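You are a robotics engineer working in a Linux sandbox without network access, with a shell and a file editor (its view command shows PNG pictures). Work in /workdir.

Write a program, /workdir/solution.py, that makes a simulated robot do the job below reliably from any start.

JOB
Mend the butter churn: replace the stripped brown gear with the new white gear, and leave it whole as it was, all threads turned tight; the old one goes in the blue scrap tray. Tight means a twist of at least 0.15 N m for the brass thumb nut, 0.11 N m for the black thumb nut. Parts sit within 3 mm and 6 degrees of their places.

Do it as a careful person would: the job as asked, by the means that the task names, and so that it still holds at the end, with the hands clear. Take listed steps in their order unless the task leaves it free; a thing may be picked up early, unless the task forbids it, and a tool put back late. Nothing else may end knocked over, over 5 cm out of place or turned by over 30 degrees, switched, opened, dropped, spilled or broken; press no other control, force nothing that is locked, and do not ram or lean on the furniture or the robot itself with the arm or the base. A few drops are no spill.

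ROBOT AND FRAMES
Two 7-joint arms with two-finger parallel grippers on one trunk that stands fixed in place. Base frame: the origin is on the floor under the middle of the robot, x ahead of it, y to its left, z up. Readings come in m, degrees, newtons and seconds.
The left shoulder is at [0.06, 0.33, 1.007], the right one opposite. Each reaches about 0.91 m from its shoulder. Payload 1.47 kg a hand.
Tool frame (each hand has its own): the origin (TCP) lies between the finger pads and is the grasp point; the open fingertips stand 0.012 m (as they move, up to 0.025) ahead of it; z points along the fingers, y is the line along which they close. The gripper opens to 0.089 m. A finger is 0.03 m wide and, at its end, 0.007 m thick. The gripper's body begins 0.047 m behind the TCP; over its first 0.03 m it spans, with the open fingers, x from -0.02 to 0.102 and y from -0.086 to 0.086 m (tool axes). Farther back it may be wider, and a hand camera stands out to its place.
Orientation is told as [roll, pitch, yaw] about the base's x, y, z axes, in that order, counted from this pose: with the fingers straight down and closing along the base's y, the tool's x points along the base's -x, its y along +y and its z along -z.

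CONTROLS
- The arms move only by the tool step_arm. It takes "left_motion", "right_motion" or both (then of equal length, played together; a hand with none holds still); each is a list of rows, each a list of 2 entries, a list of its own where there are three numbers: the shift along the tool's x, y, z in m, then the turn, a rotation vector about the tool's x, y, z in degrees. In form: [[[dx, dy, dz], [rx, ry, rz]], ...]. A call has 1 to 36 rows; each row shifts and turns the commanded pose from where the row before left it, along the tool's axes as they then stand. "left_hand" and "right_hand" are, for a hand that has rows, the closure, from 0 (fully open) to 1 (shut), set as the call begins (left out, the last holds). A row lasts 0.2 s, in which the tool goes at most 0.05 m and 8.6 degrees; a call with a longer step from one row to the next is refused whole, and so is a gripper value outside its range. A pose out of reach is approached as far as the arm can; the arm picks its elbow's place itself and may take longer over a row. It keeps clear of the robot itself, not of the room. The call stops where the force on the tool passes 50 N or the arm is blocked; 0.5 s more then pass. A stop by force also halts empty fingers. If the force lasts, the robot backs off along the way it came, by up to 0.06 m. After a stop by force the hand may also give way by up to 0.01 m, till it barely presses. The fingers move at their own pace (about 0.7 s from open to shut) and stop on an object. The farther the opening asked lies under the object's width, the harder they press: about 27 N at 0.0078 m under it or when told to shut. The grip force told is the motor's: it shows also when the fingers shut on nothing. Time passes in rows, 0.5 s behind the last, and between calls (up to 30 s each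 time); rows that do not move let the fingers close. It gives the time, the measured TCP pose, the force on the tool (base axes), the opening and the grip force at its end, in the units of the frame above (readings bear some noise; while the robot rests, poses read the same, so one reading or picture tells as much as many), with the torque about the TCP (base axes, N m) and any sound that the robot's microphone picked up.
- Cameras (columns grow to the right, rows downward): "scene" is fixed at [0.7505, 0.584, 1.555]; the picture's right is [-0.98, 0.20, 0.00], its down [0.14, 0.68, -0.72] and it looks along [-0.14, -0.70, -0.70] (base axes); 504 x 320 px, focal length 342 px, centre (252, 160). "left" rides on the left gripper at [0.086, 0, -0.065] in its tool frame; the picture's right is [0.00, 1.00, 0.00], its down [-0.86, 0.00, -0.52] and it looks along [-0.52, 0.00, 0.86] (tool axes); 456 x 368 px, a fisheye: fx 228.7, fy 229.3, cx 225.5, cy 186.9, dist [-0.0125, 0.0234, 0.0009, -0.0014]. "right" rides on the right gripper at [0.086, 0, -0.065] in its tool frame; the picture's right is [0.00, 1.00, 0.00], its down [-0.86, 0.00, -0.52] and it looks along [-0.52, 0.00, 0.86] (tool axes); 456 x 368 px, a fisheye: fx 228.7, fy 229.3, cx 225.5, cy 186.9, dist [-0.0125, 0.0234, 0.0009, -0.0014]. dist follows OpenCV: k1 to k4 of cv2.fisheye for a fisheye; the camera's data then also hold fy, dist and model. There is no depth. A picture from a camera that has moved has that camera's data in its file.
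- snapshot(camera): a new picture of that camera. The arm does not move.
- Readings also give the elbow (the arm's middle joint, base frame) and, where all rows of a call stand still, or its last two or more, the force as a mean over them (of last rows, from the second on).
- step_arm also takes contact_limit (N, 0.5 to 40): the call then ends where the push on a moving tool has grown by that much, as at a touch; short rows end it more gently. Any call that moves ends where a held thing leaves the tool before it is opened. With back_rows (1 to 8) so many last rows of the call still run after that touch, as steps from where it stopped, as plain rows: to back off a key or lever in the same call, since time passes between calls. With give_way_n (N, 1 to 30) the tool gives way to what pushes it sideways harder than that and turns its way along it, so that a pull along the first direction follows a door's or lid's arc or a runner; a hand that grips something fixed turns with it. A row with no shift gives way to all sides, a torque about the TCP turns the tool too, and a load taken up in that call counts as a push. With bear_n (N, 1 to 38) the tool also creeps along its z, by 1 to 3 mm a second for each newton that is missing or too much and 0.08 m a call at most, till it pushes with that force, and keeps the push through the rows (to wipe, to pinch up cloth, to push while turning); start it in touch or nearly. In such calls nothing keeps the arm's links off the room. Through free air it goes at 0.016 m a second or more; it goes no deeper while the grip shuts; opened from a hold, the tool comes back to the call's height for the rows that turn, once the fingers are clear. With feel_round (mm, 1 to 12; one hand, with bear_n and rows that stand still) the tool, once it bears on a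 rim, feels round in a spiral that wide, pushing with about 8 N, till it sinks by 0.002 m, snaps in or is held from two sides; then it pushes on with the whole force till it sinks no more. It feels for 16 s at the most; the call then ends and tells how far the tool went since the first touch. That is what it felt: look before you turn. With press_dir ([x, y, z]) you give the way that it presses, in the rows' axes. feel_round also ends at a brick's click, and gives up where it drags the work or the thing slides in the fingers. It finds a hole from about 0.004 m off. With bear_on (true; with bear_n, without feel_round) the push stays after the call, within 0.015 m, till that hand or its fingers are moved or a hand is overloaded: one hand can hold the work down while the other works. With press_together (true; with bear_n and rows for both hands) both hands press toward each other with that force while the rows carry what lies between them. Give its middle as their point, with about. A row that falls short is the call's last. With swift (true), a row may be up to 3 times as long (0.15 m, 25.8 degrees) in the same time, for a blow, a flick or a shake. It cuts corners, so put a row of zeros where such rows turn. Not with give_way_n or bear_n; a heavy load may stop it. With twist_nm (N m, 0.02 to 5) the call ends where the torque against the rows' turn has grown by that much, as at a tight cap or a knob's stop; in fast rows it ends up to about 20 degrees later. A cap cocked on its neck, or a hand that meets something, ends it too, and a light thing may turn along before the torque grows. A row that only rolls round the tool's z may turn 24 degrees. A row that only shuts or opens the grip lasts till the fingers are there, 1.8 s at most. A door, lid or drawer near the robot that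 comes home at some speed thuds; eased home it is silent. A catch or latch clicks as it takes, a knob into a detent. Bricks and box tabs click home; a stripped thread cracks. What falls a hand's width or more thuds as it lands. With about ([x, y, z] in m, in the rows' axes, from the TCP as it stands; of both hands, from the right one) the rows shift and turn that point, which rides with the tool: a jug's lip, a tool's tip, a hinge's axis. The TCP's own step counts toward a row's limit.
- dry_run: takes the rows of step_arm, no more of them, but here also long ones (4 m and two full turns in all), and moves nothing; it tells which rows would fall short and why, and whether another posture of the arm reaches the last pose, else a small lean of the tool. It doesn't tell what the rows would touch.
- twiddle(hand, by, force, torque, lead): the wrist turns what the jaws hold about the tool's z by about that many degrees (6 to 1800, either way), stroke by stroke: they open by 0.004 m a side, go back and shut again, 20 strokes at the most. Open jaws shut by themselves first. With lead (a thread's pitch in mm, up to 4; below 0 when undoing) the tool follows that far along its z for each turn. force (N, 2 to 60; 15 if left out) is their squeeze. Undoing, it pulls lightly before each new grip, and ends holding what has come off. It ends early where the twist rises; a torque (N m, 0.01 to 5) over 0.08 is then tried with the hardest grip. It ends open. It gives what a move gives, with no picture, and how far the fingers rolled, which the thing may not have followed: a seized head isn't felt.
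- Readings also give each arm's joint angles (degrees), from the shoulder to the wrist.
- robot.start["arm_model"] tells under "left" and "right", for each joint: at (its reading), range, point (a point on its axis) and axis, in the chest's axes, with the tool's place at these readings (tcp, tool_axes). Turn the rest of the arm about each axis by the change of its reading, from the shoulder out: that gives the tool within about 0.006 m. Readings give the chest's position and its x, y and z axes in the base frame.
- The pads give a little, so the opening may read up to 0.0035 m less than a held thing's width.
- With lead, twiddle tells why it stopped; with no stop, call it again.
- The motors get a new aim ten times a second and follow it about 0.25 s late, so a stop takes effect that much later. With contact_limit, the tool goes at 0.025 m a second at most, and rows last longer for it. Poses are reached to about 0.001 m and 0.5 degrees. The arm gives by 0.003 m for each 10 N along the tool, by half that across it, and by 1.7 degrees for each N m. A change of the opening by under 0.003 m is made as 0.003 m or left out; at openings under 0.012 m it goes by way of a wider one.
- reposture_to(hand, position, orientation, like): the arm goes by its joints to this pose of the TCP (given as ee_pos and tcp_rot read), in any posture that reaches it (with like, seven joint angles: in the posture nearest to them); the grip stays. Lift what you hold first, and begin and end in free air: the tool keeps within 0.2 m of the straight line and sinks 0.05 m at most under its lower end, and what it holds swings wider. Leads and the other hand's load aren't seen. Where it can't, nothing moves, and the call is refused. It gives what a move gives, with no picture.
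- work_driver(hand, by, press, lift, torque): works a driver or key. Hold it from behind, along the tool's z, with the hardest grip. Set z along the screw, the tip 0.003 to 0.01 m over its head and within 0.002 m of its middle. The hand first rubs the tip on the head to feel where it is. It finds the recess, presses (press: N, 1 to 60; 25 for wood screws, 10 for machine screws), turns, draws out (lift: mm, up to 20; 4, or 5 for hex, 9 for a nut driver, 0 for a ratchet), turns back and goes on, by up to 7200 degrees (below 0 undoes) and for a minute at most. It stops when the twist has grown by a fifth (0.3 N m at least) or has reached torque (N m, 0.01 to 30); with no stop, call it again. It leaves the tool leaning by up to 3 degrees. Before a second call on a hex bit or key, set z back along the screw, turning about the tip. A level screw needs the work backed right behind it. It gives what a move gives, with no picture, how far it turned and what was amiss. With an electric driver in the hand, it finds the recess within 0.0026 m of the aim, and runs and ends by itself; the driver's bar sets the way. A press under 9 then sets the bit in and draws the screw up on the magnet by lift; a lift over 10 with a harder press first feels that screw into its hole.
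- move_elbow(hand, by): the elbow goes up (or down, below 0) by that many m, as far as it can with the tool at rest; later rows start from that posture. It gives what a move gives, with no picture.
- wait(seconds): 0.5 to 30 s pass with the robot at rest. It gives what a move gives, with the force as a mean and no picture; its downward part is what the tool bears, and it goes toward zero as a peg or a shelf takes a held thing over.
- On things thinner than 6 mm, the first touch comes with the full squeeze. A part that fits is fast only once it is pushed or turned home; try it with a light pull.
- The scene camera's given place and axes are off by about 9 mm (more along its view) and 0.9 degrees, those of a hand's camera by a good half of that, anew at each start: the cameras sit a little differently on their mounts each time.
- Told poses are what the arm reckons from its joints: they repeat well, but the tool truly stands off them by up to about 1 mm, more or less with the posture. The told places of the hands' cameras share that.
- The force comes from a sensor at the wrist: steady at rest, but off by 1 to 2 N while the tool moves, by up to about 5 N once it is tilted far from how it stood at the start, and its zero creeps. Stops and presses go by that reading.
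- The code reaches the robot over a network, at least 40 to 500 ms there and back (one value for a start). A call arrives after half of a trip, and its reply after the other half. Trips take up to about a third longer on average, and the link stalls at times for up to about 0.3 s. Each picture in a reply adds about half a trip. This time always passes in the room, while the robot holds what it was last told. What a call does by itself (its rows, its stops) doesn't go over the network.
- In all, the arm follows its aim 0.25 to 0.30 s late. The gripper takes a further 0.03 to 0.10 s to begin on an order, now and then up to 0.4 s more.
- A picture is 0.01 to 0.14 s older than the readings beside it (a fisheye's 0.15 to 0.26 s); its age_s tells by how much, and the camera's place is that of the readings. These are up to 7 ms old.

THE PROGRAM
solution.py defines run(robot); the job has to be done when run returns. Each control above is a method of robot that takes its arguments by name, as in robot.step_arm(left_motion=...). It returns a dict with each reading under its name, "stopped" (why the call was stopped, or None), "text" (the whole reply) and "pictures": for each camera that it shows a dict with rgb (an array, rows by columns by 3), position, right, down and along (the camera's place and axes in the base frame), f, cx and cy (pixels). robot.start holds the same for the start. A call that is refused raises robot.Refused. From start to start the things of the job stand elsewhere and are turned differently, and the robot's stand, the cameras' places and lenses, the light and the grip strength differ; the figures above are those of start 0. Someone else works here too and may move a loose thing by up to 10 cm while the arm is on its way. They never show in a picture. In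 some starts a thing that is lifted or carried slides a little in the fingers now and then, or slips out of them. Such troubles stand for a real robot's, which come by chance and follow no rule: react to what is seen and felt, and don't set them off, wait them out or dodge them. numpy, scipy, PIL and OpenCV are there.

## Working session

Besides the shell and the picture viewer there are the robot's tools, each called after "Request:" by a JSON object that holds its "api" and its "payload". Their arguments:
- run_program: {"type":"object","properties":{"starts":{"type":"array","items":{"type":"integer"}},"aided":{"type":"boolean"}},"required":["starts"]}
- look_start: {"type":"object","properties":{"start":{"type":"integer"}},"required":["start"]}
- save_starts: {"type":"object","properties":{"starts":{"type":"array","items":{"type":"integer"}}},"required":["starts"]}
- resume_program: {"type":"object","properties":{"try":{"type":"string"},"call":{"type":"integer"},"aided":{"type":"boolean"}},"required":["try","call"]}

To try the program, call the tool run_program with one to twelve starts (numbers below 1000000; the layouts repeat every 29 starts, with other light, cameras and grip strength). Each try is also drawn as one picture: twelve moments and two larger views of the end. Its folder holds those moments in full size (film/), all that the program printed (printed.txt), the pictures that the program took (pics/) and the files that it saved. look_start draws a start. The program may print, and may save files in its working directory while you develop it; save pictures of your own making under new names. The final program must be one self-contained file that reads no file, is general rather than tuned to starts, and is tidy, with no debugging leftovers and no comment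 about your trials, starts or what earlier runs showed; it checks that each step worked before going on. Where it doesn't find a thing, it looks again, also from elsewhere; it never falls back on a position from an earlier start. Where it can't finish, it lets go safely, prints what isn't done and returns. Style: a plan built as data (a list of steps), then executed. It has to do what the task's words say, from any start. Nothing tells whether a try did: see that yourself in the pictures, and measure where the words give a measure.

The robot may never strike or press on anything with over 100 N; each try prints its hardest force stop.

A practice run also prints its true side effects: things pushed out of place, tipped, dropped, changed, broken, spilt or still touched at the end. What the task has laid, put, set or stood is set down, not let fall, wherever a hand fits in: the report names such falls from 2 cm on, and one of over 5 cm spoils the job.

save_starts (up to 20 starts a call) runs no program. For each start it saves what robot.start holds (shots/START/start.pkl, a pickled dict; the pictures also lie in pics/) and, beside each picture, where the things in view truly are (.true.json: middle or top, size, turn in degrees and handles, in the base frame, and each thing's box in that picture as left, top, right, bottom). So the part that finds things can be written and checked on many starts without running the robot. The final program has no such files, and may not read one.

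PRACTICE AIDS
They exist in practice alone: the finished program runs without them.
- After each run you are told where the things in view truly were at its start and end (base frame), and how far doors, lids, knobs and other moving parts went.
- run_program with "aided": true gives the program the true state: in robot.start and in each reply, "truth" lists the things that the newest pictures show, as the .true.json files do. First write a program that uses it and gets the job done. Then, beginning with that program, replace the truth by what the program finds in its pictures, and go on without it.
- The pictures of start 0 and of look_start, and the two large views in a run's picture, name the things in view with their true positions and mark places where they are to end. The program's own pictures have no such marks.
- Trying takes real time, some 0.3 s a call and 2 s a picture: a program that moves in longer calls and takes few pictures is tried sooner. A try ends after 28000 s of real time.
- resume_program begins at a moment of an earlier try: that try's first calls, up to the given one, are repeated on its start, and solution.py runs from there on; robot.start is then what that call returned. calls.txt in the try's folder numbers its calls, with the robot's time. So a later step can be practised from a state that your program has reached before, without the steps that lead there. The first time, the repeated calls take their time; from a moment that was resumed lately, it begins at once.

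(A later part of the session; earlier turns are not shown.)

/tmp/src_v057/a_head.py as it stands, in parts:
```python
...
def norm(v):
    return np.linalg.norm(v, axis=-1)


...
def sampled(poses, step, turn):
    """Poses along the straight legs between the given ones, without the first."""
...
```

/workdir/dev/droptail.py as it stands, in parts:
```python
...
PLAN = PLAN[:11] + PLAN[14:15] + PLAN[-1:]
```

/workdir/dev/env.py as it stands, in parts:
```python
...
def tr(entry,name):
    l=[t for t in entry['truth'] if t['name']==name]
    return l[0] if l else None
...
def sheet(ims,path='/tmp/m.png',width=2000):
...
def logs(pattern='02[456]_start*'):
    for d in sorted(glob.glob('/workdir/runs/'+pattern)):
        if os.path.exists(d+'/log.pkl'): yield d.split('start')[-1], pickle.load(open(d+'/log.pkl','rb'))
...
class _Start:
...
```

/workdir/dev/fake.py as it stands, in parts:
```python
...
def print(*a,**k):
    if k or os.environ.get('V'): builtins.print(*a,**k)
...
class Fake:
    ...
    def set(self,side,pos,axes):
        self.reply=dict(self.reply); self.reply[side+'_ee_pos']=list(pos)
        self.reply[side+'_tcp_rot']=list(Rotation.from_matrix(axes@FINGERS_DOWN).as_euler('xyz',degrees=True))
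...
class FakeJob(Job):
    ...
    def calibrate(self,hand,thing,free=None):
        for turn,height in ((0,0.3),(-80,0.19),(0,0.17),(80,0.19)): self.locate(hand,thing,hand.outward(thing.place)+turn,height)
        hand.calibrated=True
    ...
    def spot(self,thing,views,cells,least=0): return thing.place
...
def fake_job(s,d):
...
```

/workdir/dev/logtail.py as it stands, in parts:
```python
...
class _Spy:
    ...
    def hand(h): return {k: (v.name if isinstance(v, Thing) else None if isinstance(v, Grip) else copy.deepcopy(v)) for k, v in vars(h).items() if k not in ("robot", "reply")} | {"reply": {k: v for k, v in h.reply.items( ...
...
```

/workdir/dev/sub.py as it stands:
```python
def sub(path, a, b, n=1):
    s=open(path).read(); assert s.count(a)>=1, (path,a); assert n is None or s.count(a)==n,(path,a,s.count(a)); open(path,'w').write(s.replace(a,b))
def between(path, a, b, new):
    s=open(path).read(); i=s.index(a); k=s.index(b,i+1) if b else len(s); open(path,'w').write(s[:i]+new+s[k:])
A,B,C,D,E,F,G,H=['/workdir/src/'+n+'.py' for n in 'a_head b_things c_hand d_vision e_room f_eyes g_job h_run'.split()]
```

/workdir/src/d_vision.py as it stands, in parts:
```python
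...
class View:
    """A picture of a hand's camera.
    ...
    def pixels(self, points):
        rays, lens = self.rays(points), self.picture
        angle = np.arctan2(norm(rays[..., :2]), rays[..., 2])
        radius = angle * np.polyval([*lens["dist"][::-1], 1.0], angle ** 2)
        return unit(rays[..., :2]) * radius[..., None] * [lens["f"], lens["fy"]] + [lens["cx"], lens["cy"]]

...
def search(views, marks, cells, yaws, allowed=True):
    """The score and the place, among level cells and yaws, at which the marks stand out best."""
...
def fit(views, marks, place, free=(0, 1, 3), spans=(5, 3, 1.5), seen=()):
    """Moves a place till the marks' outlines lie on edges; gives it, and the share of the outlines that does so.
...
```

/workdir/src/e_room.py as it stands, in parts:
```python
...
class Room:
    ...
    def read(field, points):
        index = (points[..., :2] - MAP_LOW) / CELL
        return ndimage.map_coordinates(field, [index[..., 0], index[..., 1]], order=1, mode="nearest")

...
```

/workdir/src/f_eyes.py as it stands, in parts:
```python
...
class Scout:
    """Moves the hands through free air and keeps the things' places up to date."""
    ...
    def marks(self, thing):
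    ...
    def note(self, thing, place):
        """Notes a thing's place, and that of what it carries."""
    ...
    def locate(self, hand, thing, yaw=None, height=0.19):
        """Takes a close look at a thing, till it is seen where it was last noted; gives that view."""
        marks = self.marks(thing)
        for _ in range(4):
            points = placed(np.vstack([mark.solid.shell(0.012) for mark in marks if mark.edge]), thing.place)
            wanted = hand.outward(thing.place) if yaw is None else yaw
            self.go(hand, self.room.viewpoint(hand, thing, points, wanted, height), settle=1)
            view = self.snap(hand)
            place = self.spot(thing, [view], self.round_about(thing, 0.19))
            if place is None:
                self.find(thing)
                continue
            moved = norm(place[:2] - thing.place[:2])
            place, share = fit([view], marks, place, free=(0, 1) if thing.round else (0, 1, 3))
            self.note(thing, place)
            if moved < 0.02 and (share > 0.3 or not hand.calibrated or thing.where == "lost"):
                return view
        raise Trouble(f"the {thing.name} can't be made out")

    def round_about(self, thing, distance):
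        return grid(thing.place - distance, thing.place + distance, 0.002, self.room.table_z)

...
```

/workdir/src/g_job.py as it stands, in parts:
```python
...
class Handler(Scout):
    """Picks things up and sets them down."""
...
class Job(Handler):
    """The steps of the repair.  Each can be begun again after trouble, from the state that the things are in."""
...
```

```bash
cd /workdir; ls runs/059_start342/pics | tr '\n' ' '; cat dev/env.py; cat dev/logtail.py | head -70
```

```text
000_left.json 000_left.png 000_right.json 000_right.png 000_scene.json 000_scene.png 005_right.json 005_right.png 008_right.json 008_right.png 010_right.json 010_right.png 013_right.json 013_right.png 015_right.json 015_right.png 018_right.json 018_right.png 021_right.json 021_right.png 029_right.json 029_right.png 031_right.json 031_right.png 109_right.json 109_right.png 121_right.json 121_right.png 189_right.json 189_right.png 199_scene.json 199_scene.png 203_right.json 203_right.png 205_right.json 205_right.png 207_right.json 207_right.png 209_right.json 209_right.png 211_right.json 211_right.png 224_left.json 224_left.png 226_left.json 226_left.png 228_left.json 228_left.png 230_left.json 230_left.png 232_left.json 232_left.png 240_left.json 240_left.png 244_left.json 244_left.png 246_left.json 246_left.png 258_right.json 258_right.png 260_right.json 260_right.png 262_right.json 262_right.png 264_right.json 264_right.png 266_right.json 266_right.png 269_right.json 269_right.png 289_right.json 289_right.png 291_right.json 291_right.png 302_right.json 302_right.png 304_right.json 304_right.png import pickle,sys,time,glob,os
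exec(''.join(open(f).read() for f in sorted(glob.glob('/workdir/src/*.py'))))
np.set_printoptions(precision=4,suppress=True,linewidth=200)
def tr(entry,name):
    l=[t for t in entry['truth'] if t['name']==name]
    return l[0] if l else None
def draw(view,marks,place,span=1.5,scale=4,pad=12):
    e=edges(view,marks,place,span)
    px=view.pixels(e[:,:3]@yawed(place[3]).T+place[:3])
    if len(px)==0: return np.zeros((50,50,3),'u1')
    lo=np.maximum(px.min(0).astype(int)-pad,0); hi=px.max(0).astype(int)+pad
    im=cv2.resize(np.ascontiguousarray(view.picture['rgb'][lo[1]:hi[1],lo[0]:hi[0],::-1]),None,fx=scale,fy=scale,interpolation=cv2.INTER_CUBIC)
    for p,q,w in zip(px,e[:,3:5],e[:,7]):
        cv2.circle(im,tuple(((p-lo+0.5)*scale*16).astype(int)),20,(0,255,0),-1,cv2.LINE_AA,4)
        if w>0.3: cv2.circle(im,tuple(((q-lo+0.5)*scale*16).astype(int)),14,(255,0,0),-1,cv2.LINE_AA,4)
    return im
def sheet(ims,path='/tmp/m.png',width=2000):
    rows=[[]]
    for im in ims:
        if sum(i.shape[1] for i in rows[-1])+im.shape[1]>width and rows[-1]: rows.append([])
        rows[-1].append(im)
    H=sum(max(i.shape[0] for i in r) for r in rows); W=np.zeros((H,max(sum(i.shape[1] for i in r) for r in rows),3),'u1'); y=0
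    for r in rows:
        x=0
        for i in r: W[y:y+i.shape[0],x:x+i.shape[1]]=i; x+=i.shape[1]
        y+=max(i.shape[0] for i in r)
    cv2.imwrite(path,W)
def logs(pattern='02[456]_start*'):
    for d in sorted(glob.glob('/workdir/runs/'+pattern)):
        if os.path.exists(d+'/log.pkl'): yield d.split('start')[-1], pickle.load(open(d+'/log.pkl','rb'))
def true_place(log,name):
    """place of a thing from the first entry that lists it"""
    for e in log:
        if name=='churn':
            a,b=tr(e,'brass thumb nut'),tr(e,'black thumb nut')
            if a and b: return np.r_[(np.array(a['centre'][:2])+b['centre'][:2])/2,0.74,a['yaw']]
        elif tr(e,name): t=tr(e,name); return np.r_[(t.get('centre') or t['top'])[:2],0.74,t['yaw']]
def top_view(job,label='',k=2.6,extra=()):
    r=job.room; im=np.full(r.open.shape+(3,),255,'u1'); im[r.inland>0]=(170,205,225); im[r.open<0]=(150,150,150)
    im=cv2.resize(im,None,fx=k,fy=k,interpolation=cv2.INTER_NEAREST)
    P=lambda p: (((p[...,:2]-MAP_LOW)/CELL+0.5)*k)[...,::-1].astype(np.int32)
    col={'churn':(0,0,200),'tray':(200,80,0),'white gear':(255,255,255),'brown gear':(0,80,140),'cover':(0,0,255),'crank':(90,90,90),'brass nut':(0,190,230),'black nut':(0,0,0)}
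    for t in job.things.values():
        if t.where!='churn':
            for so in t.solids:
                q=P(placed(so.outline(0.004)[0],t.place)); cv2.fillPoly(im,[q],col[t.name]); cv2.polylines(im,[q],True,(0,0,0))
    for h in (job.left,job.right):
        cv2.circle(im,tuple(map(int,P(h.shoulder))),int(0.72/CELL*k),(0,160,0)); cv2.circle(im,tuple(map(int,P(h.aim))),4,(255,0,255),-1)
    for p in extra: cv2.circle(im,tuple(map(int,P(p))),2,(0,120,0),-1)
    im=np.ascontiguousarray(im[int(30*k):int(185*k),int(55*k):int(305*k)][::-1,::-1]); cv2.putText(im,label,(5,20),0,0.6,(0,0,0),2); return im
class _Start:
    def __init__(self,start): self.start=start
def job_at(run,step,cls=None,robot=None):
    n,S=pickle.load(open(f'/workdir/runs/{run}/ckpt.pkl','rb'))[step]; d=pickle.load(open(f'/workdir/runs/{run}/log.pkl','rb'))
    job=(cls or Job)((robot or _Start)(d['start'])); vars(job).update(S['job']); vars(job.room).update(S['room'])
    for n,s in S['things'].items():
        for k in ('where','place'): setattr(job.things[n],k,s[k])
    for side in ('left','right'):
        h=getattr(job,side); vars(h).update(S[side]); h.held=h.held and job.things[h.held]
    return job,d['log']
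# ---- development only: logging
import pickle, sys, time, traceback, builtins, copy
_LOG, _TXT = [], open("trace.txt", "w")
_say = builtins.print
def print(*a):
    _TXT.write(" ".join(map(str, a)) + "\n"); _TXT.flush()
    if str(a[0]).startswith(("Trouble", "Not done", "The churn", "!")): _say(*a)
np.set_printoptions(precision=4, suppress=True, linewidth=220)
_NAMES = {"white gear": "new white gear", "brown gear": "stripped brown gear", "cover": "gear cover", "crank": "churn crank", "brass nut": "brass thumb nut", "black nut": "black thumb nut", "tray": "blue scrap tray", "churn": "butter churn"}
_JOB = []
class _Spy:
    def __init__(self, robot): self._r, self.start, self.Refused, self.n, self.t = robot, robot.start, robot.Refused, _N0, 0
    def __getattr__(self, name):
        def call(**k):
            r = getattr(self._r, name)(**k); self.n += 1
            side = k.get("hand") or ("left" if "left_motion" in k else "right")
            who = [f.name for f in traceback.extract_stack()[:-1] if f.filename.endswith("solution.py") and not f.name.startswith(("_", "<", "run", "play"))]
            if "time" in r:
                self.t = r["time"]; g = lambda n: np.array(r.get(f"{side}_{n}", []))
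                opts = {a: b for a, b in k.items() if "motion" not in a and a not in ("like", "position", "orientation")}
                rows = len(k.get(side + "_motion", []))
                extra = [l for l in r["text"].split("\n") if "sound" in l or "heard" in l]
                print(f"#{self.n} t{self.t:.0f} {side[0]} {'>'.join(who[-3:])} {rows}r {opts} p{g('ee_pos')} r{g('tcp_rot')} F{g('force')} T{g('ft_torque')} w{g('gripper_width')} j3 {g('joint angles')[2]}", (r["stopped"] or "")[:70], *extra)
            else:
                job = _JOB[0]; hand = getattr(job, k["camera"])
                _LOG.append(dict(n=self.n, who=who, side=hand.side, pic=r["pictures"][hand.side], truth=r.get("truth") or [], pose=hand.pose, opening=hand.opening, mount=hand.mount.copy(), held=hand.held and hand.held.name, hold=copy.copy(hand.hold), free=free_view(hand), table_z=job.room.table_z,
                                 things={n: (t.where, copy.copy(t.place)) for n, t in job.things.items()}))
                print(f"#{self.n} snap {len(_LOG) - 1} {'>'.join(who[-4:])}", *[f"[{t['name'].split()[-2][:5]}{t['name'].split()[-1][:1]} {t['centre']} {t.get('yaw', 0):.0f} {t.get('tilt')}]".replace(", ", " ") for t in _LOG[-1]["truth"] if "centre" in t and t['name'] in _NAMES.values()])
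            return r
        return call
_note = Scout.note
def _noting(self, thing, place):
    if place is not thing.place: print("   note", thing.name, place)
    return _note(self, thing, place)
Scout.note = _noting
_search, _fit = search, fit
def search(*a, **k):
    r = _search(*a, **k); print("   search", round(float(r[0]), 2), r[1]); return r
def fit(*a, **k):
    r = _fit(*a, **k); print("   fit", round(r[1], 2), r[0], a[0][0].mount if (k.get("seen") or len(a) > 5) else ""); return r
_init = Scout.__init__
def _initing(self, robot): _JOB.append(self); _init(self, robot)
Scout.__init__ = _initing
_run = run
def run(robot):
    spy = _Spy(robot)
    try:
        _run(spy)
    finally:
        job = _JOB[0]
        pickle.dump(dict(log=_LOG, start={k: v for k, v in robot.start.items() if k != "pictures"}), open("log.pkl", "wb"))
# checkpoints at the start of each step
_CKPT = {}
def _state(job):
    def hand(h): return {k: (v.name if isinstance(v, Thing) else None if isinstance(v, Grip) else copy.deepcopy(v)) for k, v in vars(h).items() if k not in ("robot", "reply")} | {"reply": {k: v for k, v in h.reply.items() if k not in ("pictures", "truth", "arm_model")}}
    simple = lambda o: {k: copy.deepcopy(v) for k, v in vars(o).items() if isinstance(v, (int, float, bool, np.ndarray, np.floating, type(None)))}
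    return dict(job=simple(job), room=simple(job.room), things={n: {"where": t.where, **simple(t)} for n, t in job.things.items()}, left=hand(job.left), right=hand(job.right))
def _wrapped(i, step):
    def _f(job, *a):
        _CKPT.setdefault(i, (job.robot.n, _state(job))); pickle.dump(_CKPT, open("ckpt.pkl", "wb"))
        print(f"== step {i} {step.__name__} {a}")
        return getattr(Job, step.__name__)(job, *a)
    return _f
PLAN = [(t, _wrapped(i, s), *a) for i, (t, s, *a) in enumerate(PLAN)]
_N0 = 0
def attempt(job, title, step, *arguments):
    try:
        step(job, *arguments)
        return True
    except Exception as trouble:
```

```bash
cd /workdir; cat > /tmp/v342.py <<'E'
exec(open('/workdir/dev/env.py').read())
d=pickle.load(open('/workdir/runs/059_start342/log.pkl','rb')); L=d['log']
ims=[cv2.resize(L[k]['pic']['rgb'][...,::-1],None,fx=1.5,fy=1.5) for k in (25,26)]
sheet(ims)
E
python3 /tmp/v342.py
```

```text
(no output)
```

View /tmp/m.png

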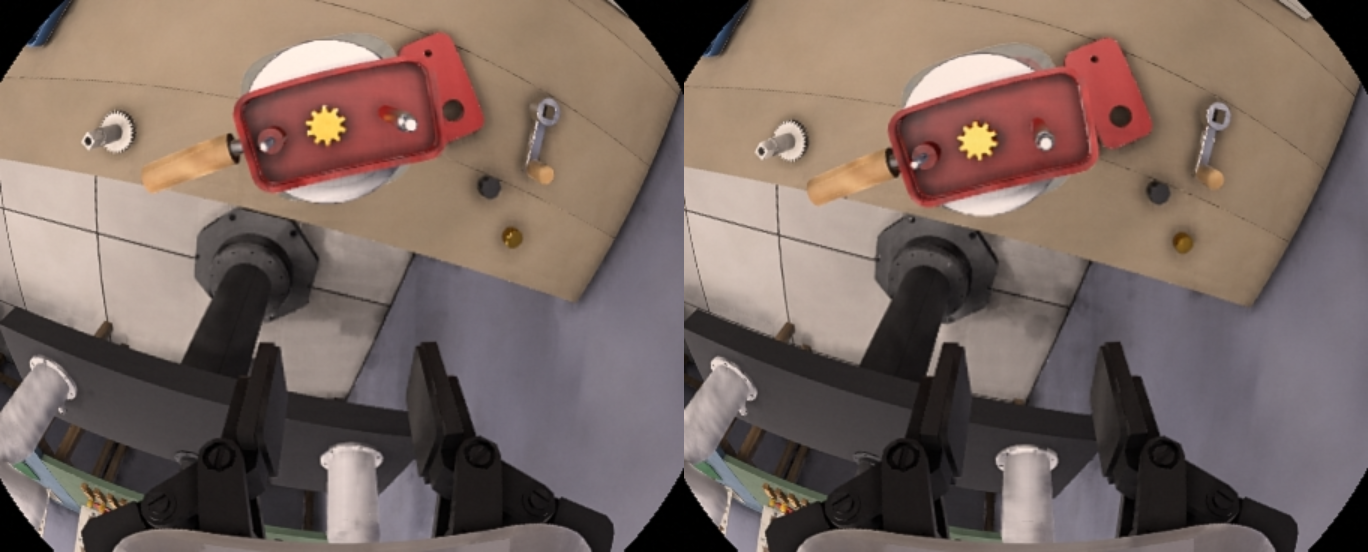

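```bash
cd /workdir; cat > /tmp/e.py <<'E'
exec(open('dev/sub.py').read())
sub(F,'''            moved = norm(place[:2] - thing.place[:2])
            place, share = fit([view], marks, place, free=(0, 1) if thing.round else (0, 1, 3))
            self.note(thing, place)
''','''            starts = [place, thing.place] if thing is self.churn else [place]     # the cover may merge with its red
            fits = [fit([view], marks, start, free=(0, 1) if thing.round else (0, 1, 3)) for start in starts]
            place, share = max(fits, key=lambda pair: pair[1])
            moved = norm(place[:2] - thing.place[:2])
            self.note(thing, place)
''')
E
python3 /tmp/e.py; cat > /tmp/t342.py <<'E'
exec(open('/workdir/dev/env.py').read())
class R: pass
n=0; worse=0; diffs=[]
for run in sorted(glob.glob('/workdir/runs/05[49]_start*')):
    if not os.path.exists(run+'/log.pkl'): continue
    d=pickle.load(open(run+'/log.pkl','rb')); L=d['log']
    job=Job(_Start(d['start']))
    for k,e in enumerate(L):
        if e['who'][-2]!='locate' or e['who'][-3] not in ('take_off','install','square_gear','read_crank','calibrate','shift_churn') or e['side']!='right': continue
        for nm,(w,p) in e['things'].items(): job.things[nm].where,job.things[nm].place=w,p
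        job.room.table_z=e['table_z']; t=job.churn
        v=View(e['pic'],e['mount'],e['free']); marks=job.marks(t)
        p=job.spot(t,[v],job.round_about(t,0.19))
        if p is None: print(run,k,'none'); continue
        a,b=fit([v],marks,p),fit([v],marks,t.place); n+=1
        dd=norm(a[0][:2]-b[0][:2])*1000
        if dd>0.3: print(run[-12:],k,e['who'][-3],f'{dd:.1f} mm shares search {a[1]:.2f} noted {b[1]:.2f}')
print(n)
E
OMP_NUM_THREADS=1 timeout 560 python3 /tmp/t342.py
```

```text
54_start1001 3 calibrate 6.5 mm shares search 0.95 noted 0.57
54_start1001 4 calibrate 8.4 mm shares search 0.85 noted 0.54
54_start1001 5 calibrate 12.2 mm shares search 0.89 noted 0.54
54_start1001 6 calibrate 11.7 mm shares search 0.83 noted 0.00
54_start1005 5 calibrate 0.5 mm shares search 0.50 noted 0.49
54_start1006 4 calibrate 0.4 mm shares search 0.83 noted 0.63
54_start1009 4 calibrate 6.0 mm shares search 0.90 noted 0.59
54_start1009 5 calibrate 1.0 mm shares search 0.90 noted 0.70
54_start1009 6 calibrate 0.6 mm shares search 0.90 noted 0.53
059_start320 4 calibrate 6.2 mm shares search 0.69 noted 0.55
059_start320 5 calibrate 0.8 mm shares search 0.60 noted 0.56
059_start320 6 calibrate 3.5 mm shares search 0.78 noted 0.18
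059_start329 4 calibrate 6.7 mm shares search 0.74 noted 0.57
059_start329 5 calibrate 4.0 mm shares search 0.64 noted 0.51
059_start329 6 calibrate 3.5 mm shares search 0.75 noted 0.17
059_start342 4 calibrate 3.9 mm shares search 0.84 noted 0.58
059_start342 25 install 20.2 mm shares search 0.36 noted 0.81
059_start342 26 install 19.1 mm shares search 0.88 noted 0.23
059_start342 27 install 20.5 mm shares search 0.35 noted 0.81
059_start342 28 install 20.4 mm shares search 0.89 noted 0.22
315
```

```bash
cd /workdir; sed -n 80,120p dev/fake.py | cut -c1-200; cat dev/carries.py | head -40
```

```text
        r=f'FAIL {title}: {e}'
        if verbose: traceback.print_exc()
    return job,f'{s} L{int(s)%29} {r} {job.notes} rows {job.robot.rows} least {job.robot.least:.3f} {time.time()-t:.0f}s'
if __name__=='__main__' and len(sys.argv)>1:
    for s,d in logs():
        if sys.argv[1]=='all' or s in sys.argv[1:] or sys.argv[1]==f'%{int(s)%2}': print(play(s,d,len(sys.argv)==2 and sys.argv[1].isdigit())[1],flush=True)
import sys,glob,re,numpy as np
for d in sorted(sum((glob.glob('/workdir/runs/'+p) for p in sys.argv[1:]),[])):
    out=[];cur=None;grab=None;prev=None;path=0
    for l in open(d+'/trace.txt'):
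        if l.startswith('== step'): cur=l.split("'")[1].replace(' ','')[:6] if "'" in l else None
        m=re.search(r"^#\d+ t(\d+) (.) (\S+) .*?p\[(.*?)\] r\[(.*?)\] F\[(.*?)\].* w([0-9.]+)",l)
        if not m: continue
        t,who,p,F,w=int(m[1]),m[3],np.array([*map(float,m[4].split())]),[*map(float,m[6].split())],float(m[7])
        if re.search(r"(pick|centre)>seize>grip",who) or 'take_off>seize' in who: grab=None; base=(t,p,'T' if 'take_off' not in who else 'C')
        if re.search(r"pick>move|take_off>feel>move",who) and grab is None and prev is not None: grab=(prev[0],prev[1],base[2]); path=0
        if grab: path+=np.linalg.norm(p-prev[1])
        if grab and 'left the tool' in l:
            out.append(f"**SLIP {cur} {grab[2]} dt{t-grab[0]} path{path*100:.0f} rise{(p[2]-grab[1][2])*100:.0f} {who.split('>')[0]} w{w}"); grab=None
        elif grab and 'put>feel' in who:
            z0={'cover':.7635,'browng':.786,'whiteg':.786}.get(cur,.768); dz=(p[2]-z0)*1000
            if dz>1.8 and not (cur=='browng' and dz<5.5): out.append(f"slide {cur} dt{t-grab[0]} {dz:.1f}")
            grab=None
        elif grab and 'release' in who:
            z0={'cover':.9355,'whiteg':.946,'crank':.970}.get(cur); dz=(p[2]-z0)*1000 if z0 else 0
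            if dz>2: out.append(f"slide-in {cur} dt{t-grab[0]} {dz:.1f}")
            grab=None
        prev=(t,p)
    if out: print(d[-11:],' | '.join(out))
```

```bash
cd /workdir; cat > dev/inland.py <<'E'
import sys
args=sys.argv[1:]; sys.argv=sys.argv[:1]
exec(open('/workdir/dev/fake.py').read())
_put=Handler.put; _travel=Scout.travel
REC=[]
def travel(self,hand,path,**o):
    if hand.held is self.cover:
        P=sampled([hand.aim,*path],0.01,5.0); I=self.room.read(self.room.inland,P)
        REC.append(f'path {len(P)}cm min {I.min()*100:.0f} mean {I.mean()*100:.0f} end {I[-1]*100:.0f} {P[-1,:2].round(2)}')
    return _travel(self,hand,path,**o)
Scout.travel=travel
seen=set()
for s,d in logs():
    if int(s)%29 in seen or int(s)%29%2!=int(args[0]): continue
    seen.add(int(s)%29); REC.clear(); job=fake_job(s,d)
    job.calibrate(job.right,job.churn)
    for title,step,*a in PLAN[3:7]: getattr(FakeJob,step.__name__)(job,*a)
    builtins.print(f'L{int(s)%29:02d} churn',job.churn.place[:2].round(2),f'inl {job.room.read(job.room.inland,job.churn.place[None])[0]*100:.0f}',REC,[int(job.room.read(job.room.inland,job.things[n].place[None])[0]*100) for n in ('black nut','crank','brass nut')],flush=True)
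E
export OMP_NUM_THREADS=1 OPENBLAS_NUM_THREADS=1; (python3 dev/inland.py 0 > /tmp/i0.txt 2>&1 & python3 dev/inland.py 1 > /tmp/i1.txt 2>&1; wait); sort /tmp/i0.txt /tmp/i1.txt | tr -d "'"
```

```text
L00 churn [ 0.62 -0.22] inl 9 [path 40cm min 9 mean 14 end 15 [ 0.76 -0.36]] [6, 17, 6]
L01 churn [ 0.7 -0.2] inl 14 [path 43cm min 7 mean 9 end 7 [0.64 0.05]] [5, 8, 16]
L02 churn [ 0.72 -0.35] inl 19 [path 38cm min 8 mean 12 end 8 [ 0.61 -0.19]] [15, 8, 9]
L03 churn [ 0.62 -0.15] inl 9 [path 46cm min 9 mean 16 end 19 [ 0.74 -0.29]] [6, 17, 12]
L04 churn [ 0.67 -0.25] inl 15 [path 45cm min 11 mean 13 end 15 [ 0.67 -0.04]] [5, 10, 2]
L05 churn [ 0.67 -0.22] inl 10 [path 41cm min 5 mean 6 end 9 [ 0.66 -0.01]] [7, 10, 14]
L06 churn [ 0.7  -0.23] inl 18 [path 44cm min 4 mean 9 end 7 [0.59 0.02]] [3, 9, 4]
L07 churn [ 0.69 -0.24] inl 13 [path 46cm min 5 mean 8 end 8 [0.64 0.02]] [9, 15, 5]
L08 churn [ 0.66 -0.13] inl 14 [path 43cm min 8 mean 10 end 8 [0.61 0.1 ]] [9, 16, 5]
L09 churn [ 0.68 -0.23] inl 11 [path 46cm min 5 mean 7 end 5 [0.62 0.06]] [5, 15, 5]
L10 churn [ 0.67 -0.15] inl 15 [path 43cm min 6 mean 7 end 6 [ 0.58 -0.26]] [11, 15, 5]
L11 churn [ 0.61 -0.13] inl 9 [path 53cm min 5 mean 7 end 10 [ 0.62 -0.46]] [6, 15, 13]
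L12 churn [ 0.69 -0.35] inl 16 [path 40cm min 9 mean 11 end 9 [ 0.61 -0.13]] [12, 9, 6]
L13 churn [ 0.67 -0.08] inl 14 [path 51cm min 6 mean 12 end 14 [ 0.73 -0.41]] [15, 10, 8]
L14 churn [ 0.67 -0.19] inl 15 [path 38cm min 8 mean 10 end 8 [ 0.6  -0.04]] [18, 13, 19]
L15 churn [ 0.65 -0.17] inl 13 [path 49cm min 9 mean 10 end 9 [ 0.73 -0.29]] [10, 15, 5]
L16 churn [ 0.68 -0.15] inl 16 [path 53cm min 7 mean 12 end 19 [ 0.72 -0.51]] [10, 13, 18]
L17 churn [ 0.72 -0.2 ] inl 15 [path 42cm min 7 mean 9 end 7 [0.64 0.02]] [10, 15, 5]
L18 churn [ 0.7  -0.23] inl 18 [path 37cm min 6 mean 9 end 6 [ 0.58 -0.13]] [15, 12, 7]
L19 churn [ 0.68 -0.28] inl 15 [path 43cm min 4 mean 8 end 8 [ 0.61 -0.04]] [10, 15, 5]
L20 churn [ 0.69 -0.13] inl 13 [path 40cm min 3 mean 6 end 6 [0.63 0.05]] [8, 15, 4]
L21 churn [ 0.69 -0.17] inl 17 [path 53cm min 12 mean 13 end 12 [ 0.65 -0.58]] [6, 19, 6]
L22 churn [ 0.67 -0.06] inl 14 [path 54cm min 6 mean 10 end 14 [ 0.67 -0.44]] [8, 9, 17]
L23 churn [ 0.65 -0.13] inl 13 [path 46cm min 13 mean 16 end 15 [ 0.76 -0.25]] [10, 17, 6]
L24 churn [ 0.66 -0.05] inl 10 [path 50cm min 6 mean 12 end 17 [ 0.76 -0.32]] [7, 10, 15]
L25 churn [ 0.63 -0.17] inl 11 [path 49cm min 11 mean 14 end 15 [ 0.74 -0.46]] [7, 18, 6]
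L26 churn [ 0.72 -0.25] inl 20 [path 43cm min 14 mean 17 end 14 [ 0.76 -0.46]] [16, 7, 10]
L27 churn [ 0.66 -0.23] inl 14 [path 53cm min 13 mean 14 end 13 [ 0.71 -0.58]] [5, 9, 5]
L28 churn [ 0.63 -0.15] inl 11 [path 51cm min 9 mean 10 end 13 [ 0.65 -0.46]] [7, 17, 5]
```

```bash
cd /workdir; python3 - <<'E'
import glob,re,os,numpy as np
for d in sorted(glob.glob('runs/*')):
    p=d+'/printed.txt'
    if not os.path.exists(p): continue
    t=open(p).read()
    if 'slipped' not in t or '! drop' in t: continue
    out=[l[11:90] for l in t.split('\n') if 'slipped' in l]
    info=''
    if os.path.exists(d+'/trace.txt'):
        L=open(d+'/trace.txt').read().split('\n')
        for i,l in enumerate(L):
            if 'left the tool' in l:
                m=re.search(r'p\[(.*?)\]',l); info+=' at '+' '.join(f'{float(x):.2f}' for x in m[1].split())
                for l2 in L[i:i+14]:
                    m=re.search(r'\[gearc (\[.*?\].*?)\]',l2)
                    if m: info+=' cover '+m[1]; break
    print(d[5:],out,info,'NOT DONE' if 'Not done' in t else '')
E
```

```text
028_start60 ["'fit the cover': the cover has slipped out of the right hand"]  at 0.67 -0.56 0.89 NOT DONE
028_start62 ["'take off the cover': the cover has slipped out of the right hand"]  at 0.67 -0.25 0.98 NOT DONE
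029_start63 ["'take off the cover': the cover has slipped out of the right hand", "'fit the cover': the cover has slipped out of the right hand"]  at 0.66 -0.22 0.96 cover [0.664 -0.225 0.917] -126 0 at 0.66 -0.55 0.79 cover [0.655 -0.552 0.745] 151 0 
033_start73 ["'put the brown gear in the tray': the brown gear has slipped out of the left ha"]  at 0.63 0.18 0.83 cover [0.73 -0.294 0.745] 160 0 
033_start77 ["'fit the cover': the cover has slipped out of the right hand", "'fit the crank': the crank has slipped out of the right hand"]  at 0.60 -0.15 0.92 cover [0.579 -0.116 0.745] 179 0 at 0.68 -0.32 1.03 cover [0.676 -0.285 0.917] -99 0 NOT DONE
033_start80 ["'take off the cover': the cover has slipped out of the right hand", "'fit the cover': the cover has slipped out of the right hand"]  at 0.73 -0.39 0.86 cover [0.728 -0.391 0.745] 162 0 at 0.72 -0.33 0.94 cover [0.73 -0.386 0.745] 162 0 
048_start131 ["'fit the cover': the cover has slipped out of the right hand", "'fit the cover': the cover has slipped out of the right hand"]  at 0.73 -0.30 0.96 cover [0.728 -0.296 0.745] 160 0 at 0.68 -0.22 1.02 cover [0.851 -0.38 0.745] -83 180 NOT DONE
050_start131 ["'fit the cover': the cover has slipped out of the right hand"]  at 0.68 -0.43 0.93 cover [0.698 -0.409 0.745] -46 180 NOT DONE
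052_start148 ["'take off the cover': the cover has slipped out of the right hand"]  at 0.58 -0.30 0.98 cover [0.58 -0.267 0.752] -104 8 
054_start1007 ["'take off the cover': the cover has slipped out of the right hand", "'fit the cover': the cover has slipped out of the right hand"]  at 0.62 -0.37 0.92 at 0.69 -0.21 1.02 
054_start1011 ["'fit the white gear': the white gear has slipped out of the right hand"]  
057_start1016 ["'fit the cover': the cover has slipped out of the right hand"]  
057_start1023 ["'fit the cover': the cover has slipped out of the right hand"]  
059_start326 ["'take off the cover': the cover has slipped out of the right hand"]  at 0.61 -0.03 0.93 cover [0.707 0.258 0.005] 91 0 NOT DONE
```

```bash
cd /workdir; cat runs/050_start131/printed.txt | head; cat runs/059_start320/printed.txt; cat > /tmp/v.py <<'E'
exec(open('/workdir/dev/env.py').read())
ims=[]
for run in ('050_start131','059_start320','048_start131','059_start342'):
    L=pickle.load(open(f'/workdir/runs/{run}/log.pkl','rb'))['log']; n=0
    for k,e in enumerate(L):
        t=tr(e,'gear cover')
        if t and t['centre'][2]<0.77 and e['who'][-2]=='locate' and norm(np.array(t['centre'])-e['pic']['position'])<0.24:
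            v=View(e['pic'],e['mount']); c=v.pixels(np.array([t['centre']]))[0].astype(int)
            im=np.pad(e['pic']['rgb'],((90,90),(90,90),(0,0)))[c[1]:c[1]+180,c[0]:c[0]+180,::-1]
            im=cv2.resize(np.ascontiguousarray(im),None,fx=2.4,fy=2.4,interpolation=cv2.INTER_CUBIC); cv2.putText(im,f"{run} {k} tilt {t.get('tilt')} z {t['centre'][2]}",(3,16),0,0.5,(255,255,255),1)
            if n<3: ims.append(im)
            n+=1
sheet(ims,width=1800)
L=pickle.load(open(f'/workdir/runs/059_start320/log.pkl','rb'))['log']
print([tr(e,'gear cover') for e in L[-2:]])
E
python3 /tmp/v.py; tail -12 runs/059_start320/trace.txt | cut -c1-200
```

```text
Trouble at 'fit the cover': the cover has slipped out of the right hand
Trouble at 'fit the cover': the cover lies out of reach
Trouble at 'fit the cover': the cover lies out of reach
Trouble at 'fit the cover': the cover lies out of reach
Trouble at 'fit the cover': the cover lies out of reach
Trouble at 'fit the cover': the cover lies out of reach
Not done: fit the cover
! drop cover from [ 0.716 -0.313  0.969] off seat 0.102 to ([0.717, -0.336, 0.753], 172)
Trouble at 'take off the cover': the cover has slipped out of the right hand
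The churn is mended.
   set_elbow 0.038
#268 t672 r go>travel>move 6r {} p[ 0.6828 -0.2752  1.0419] r[   0.3    0.  -105.9] F[ 0.3  0.7 -0.4] T[-0.1   0.04  0.01] w0.0835 j3 11.8 
#269 snap 30 restore_churn>shift_churn>locate>snap [buttec [0.711 -0.174 0.855] -106 0] [whiteg [0.694 -0.236 0.93] 92 0] [gearc [0.701 -0.211 0.917] -106 180] [churnc [0.612 0.005 0.762] -149 0] [thu
   search 0.79 [  0.703   -0.2058   0.7398 254.1322]
   fit 1.0 [  0.7028  -0.206    0.7398 253.7189] 
   note churn [  0.7028  -0.206    0.7398 253.7189]
== step 16 clear_hands ()
   set_elbow 0.145
#270 t675 l go>travel>move 3r {} p[0.3898 0.2799 1.1253] r[ -0.1   0.1 179.7] F[0.6 0.9 0.1] T[-0.13  0.1   0.  ] w0.0465 j3 12.4 
   set_elbow 0.036
#271 t678 r go>travel>move 12r {} p[ 0.3889 -0.279   1.1261] r[  0.1   0.4 179.8] F[ 0.7  1.  -0.9] T[-0.15  0.09  0.  ] w0.0835 j3 10.1 
The churn is mended.Traceback (most recent call last):
  File "/tmp/v.py", line 10, in <module>
    im=cv2.resize(np.ascontiguousarray(im),None,fx=2.4,fy=2.4,interpolation=cv2.INTER_CUBIC); cv2.putText(im,f"{run} {k} tilt {t.get('tilt')} z {t['centre'][2]}",(3,16),0,0.5,(255,255,255),1)
cv2.error: OpenCV(4.12.0) /io/opencv/modules/imgproc/src/resize.cpp:4208: error: (-215:Assertion failed) !ssize.empty() in function 'resize'
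```

View /tmp/m.png

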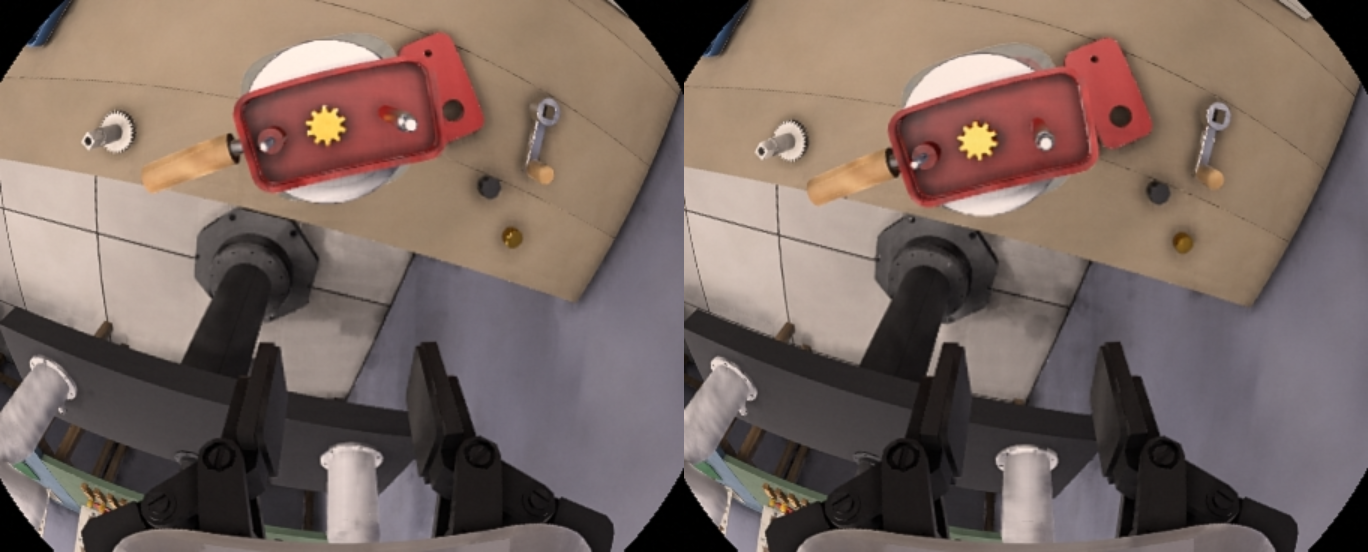

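```bash
cd /workdir; sed -i 's/            im=np.pad/            if not (20<c[0]<436 and 20<c[1]<300): continue\n            im=np.pad/' /tmp/v.py; python3 /tmp/v.py
```

```text
[{'name': 'gear cover', 'centre': [0.66, -0.21, 0.917], 'size': [0.108, 0.058, 0.01], 'yaw': -106.0, 'tilt': 180, 'foot_top_z': [0.912, 0.922]}, {'name': 'gear cover', 'centre': [0.701, -0.211, 0.917], 'size': [0.108, 0.058, 0.01], 'yaw': -106.0, 'tilt': 180, 'foot_top_z': [0.912, 0.922]}]
```

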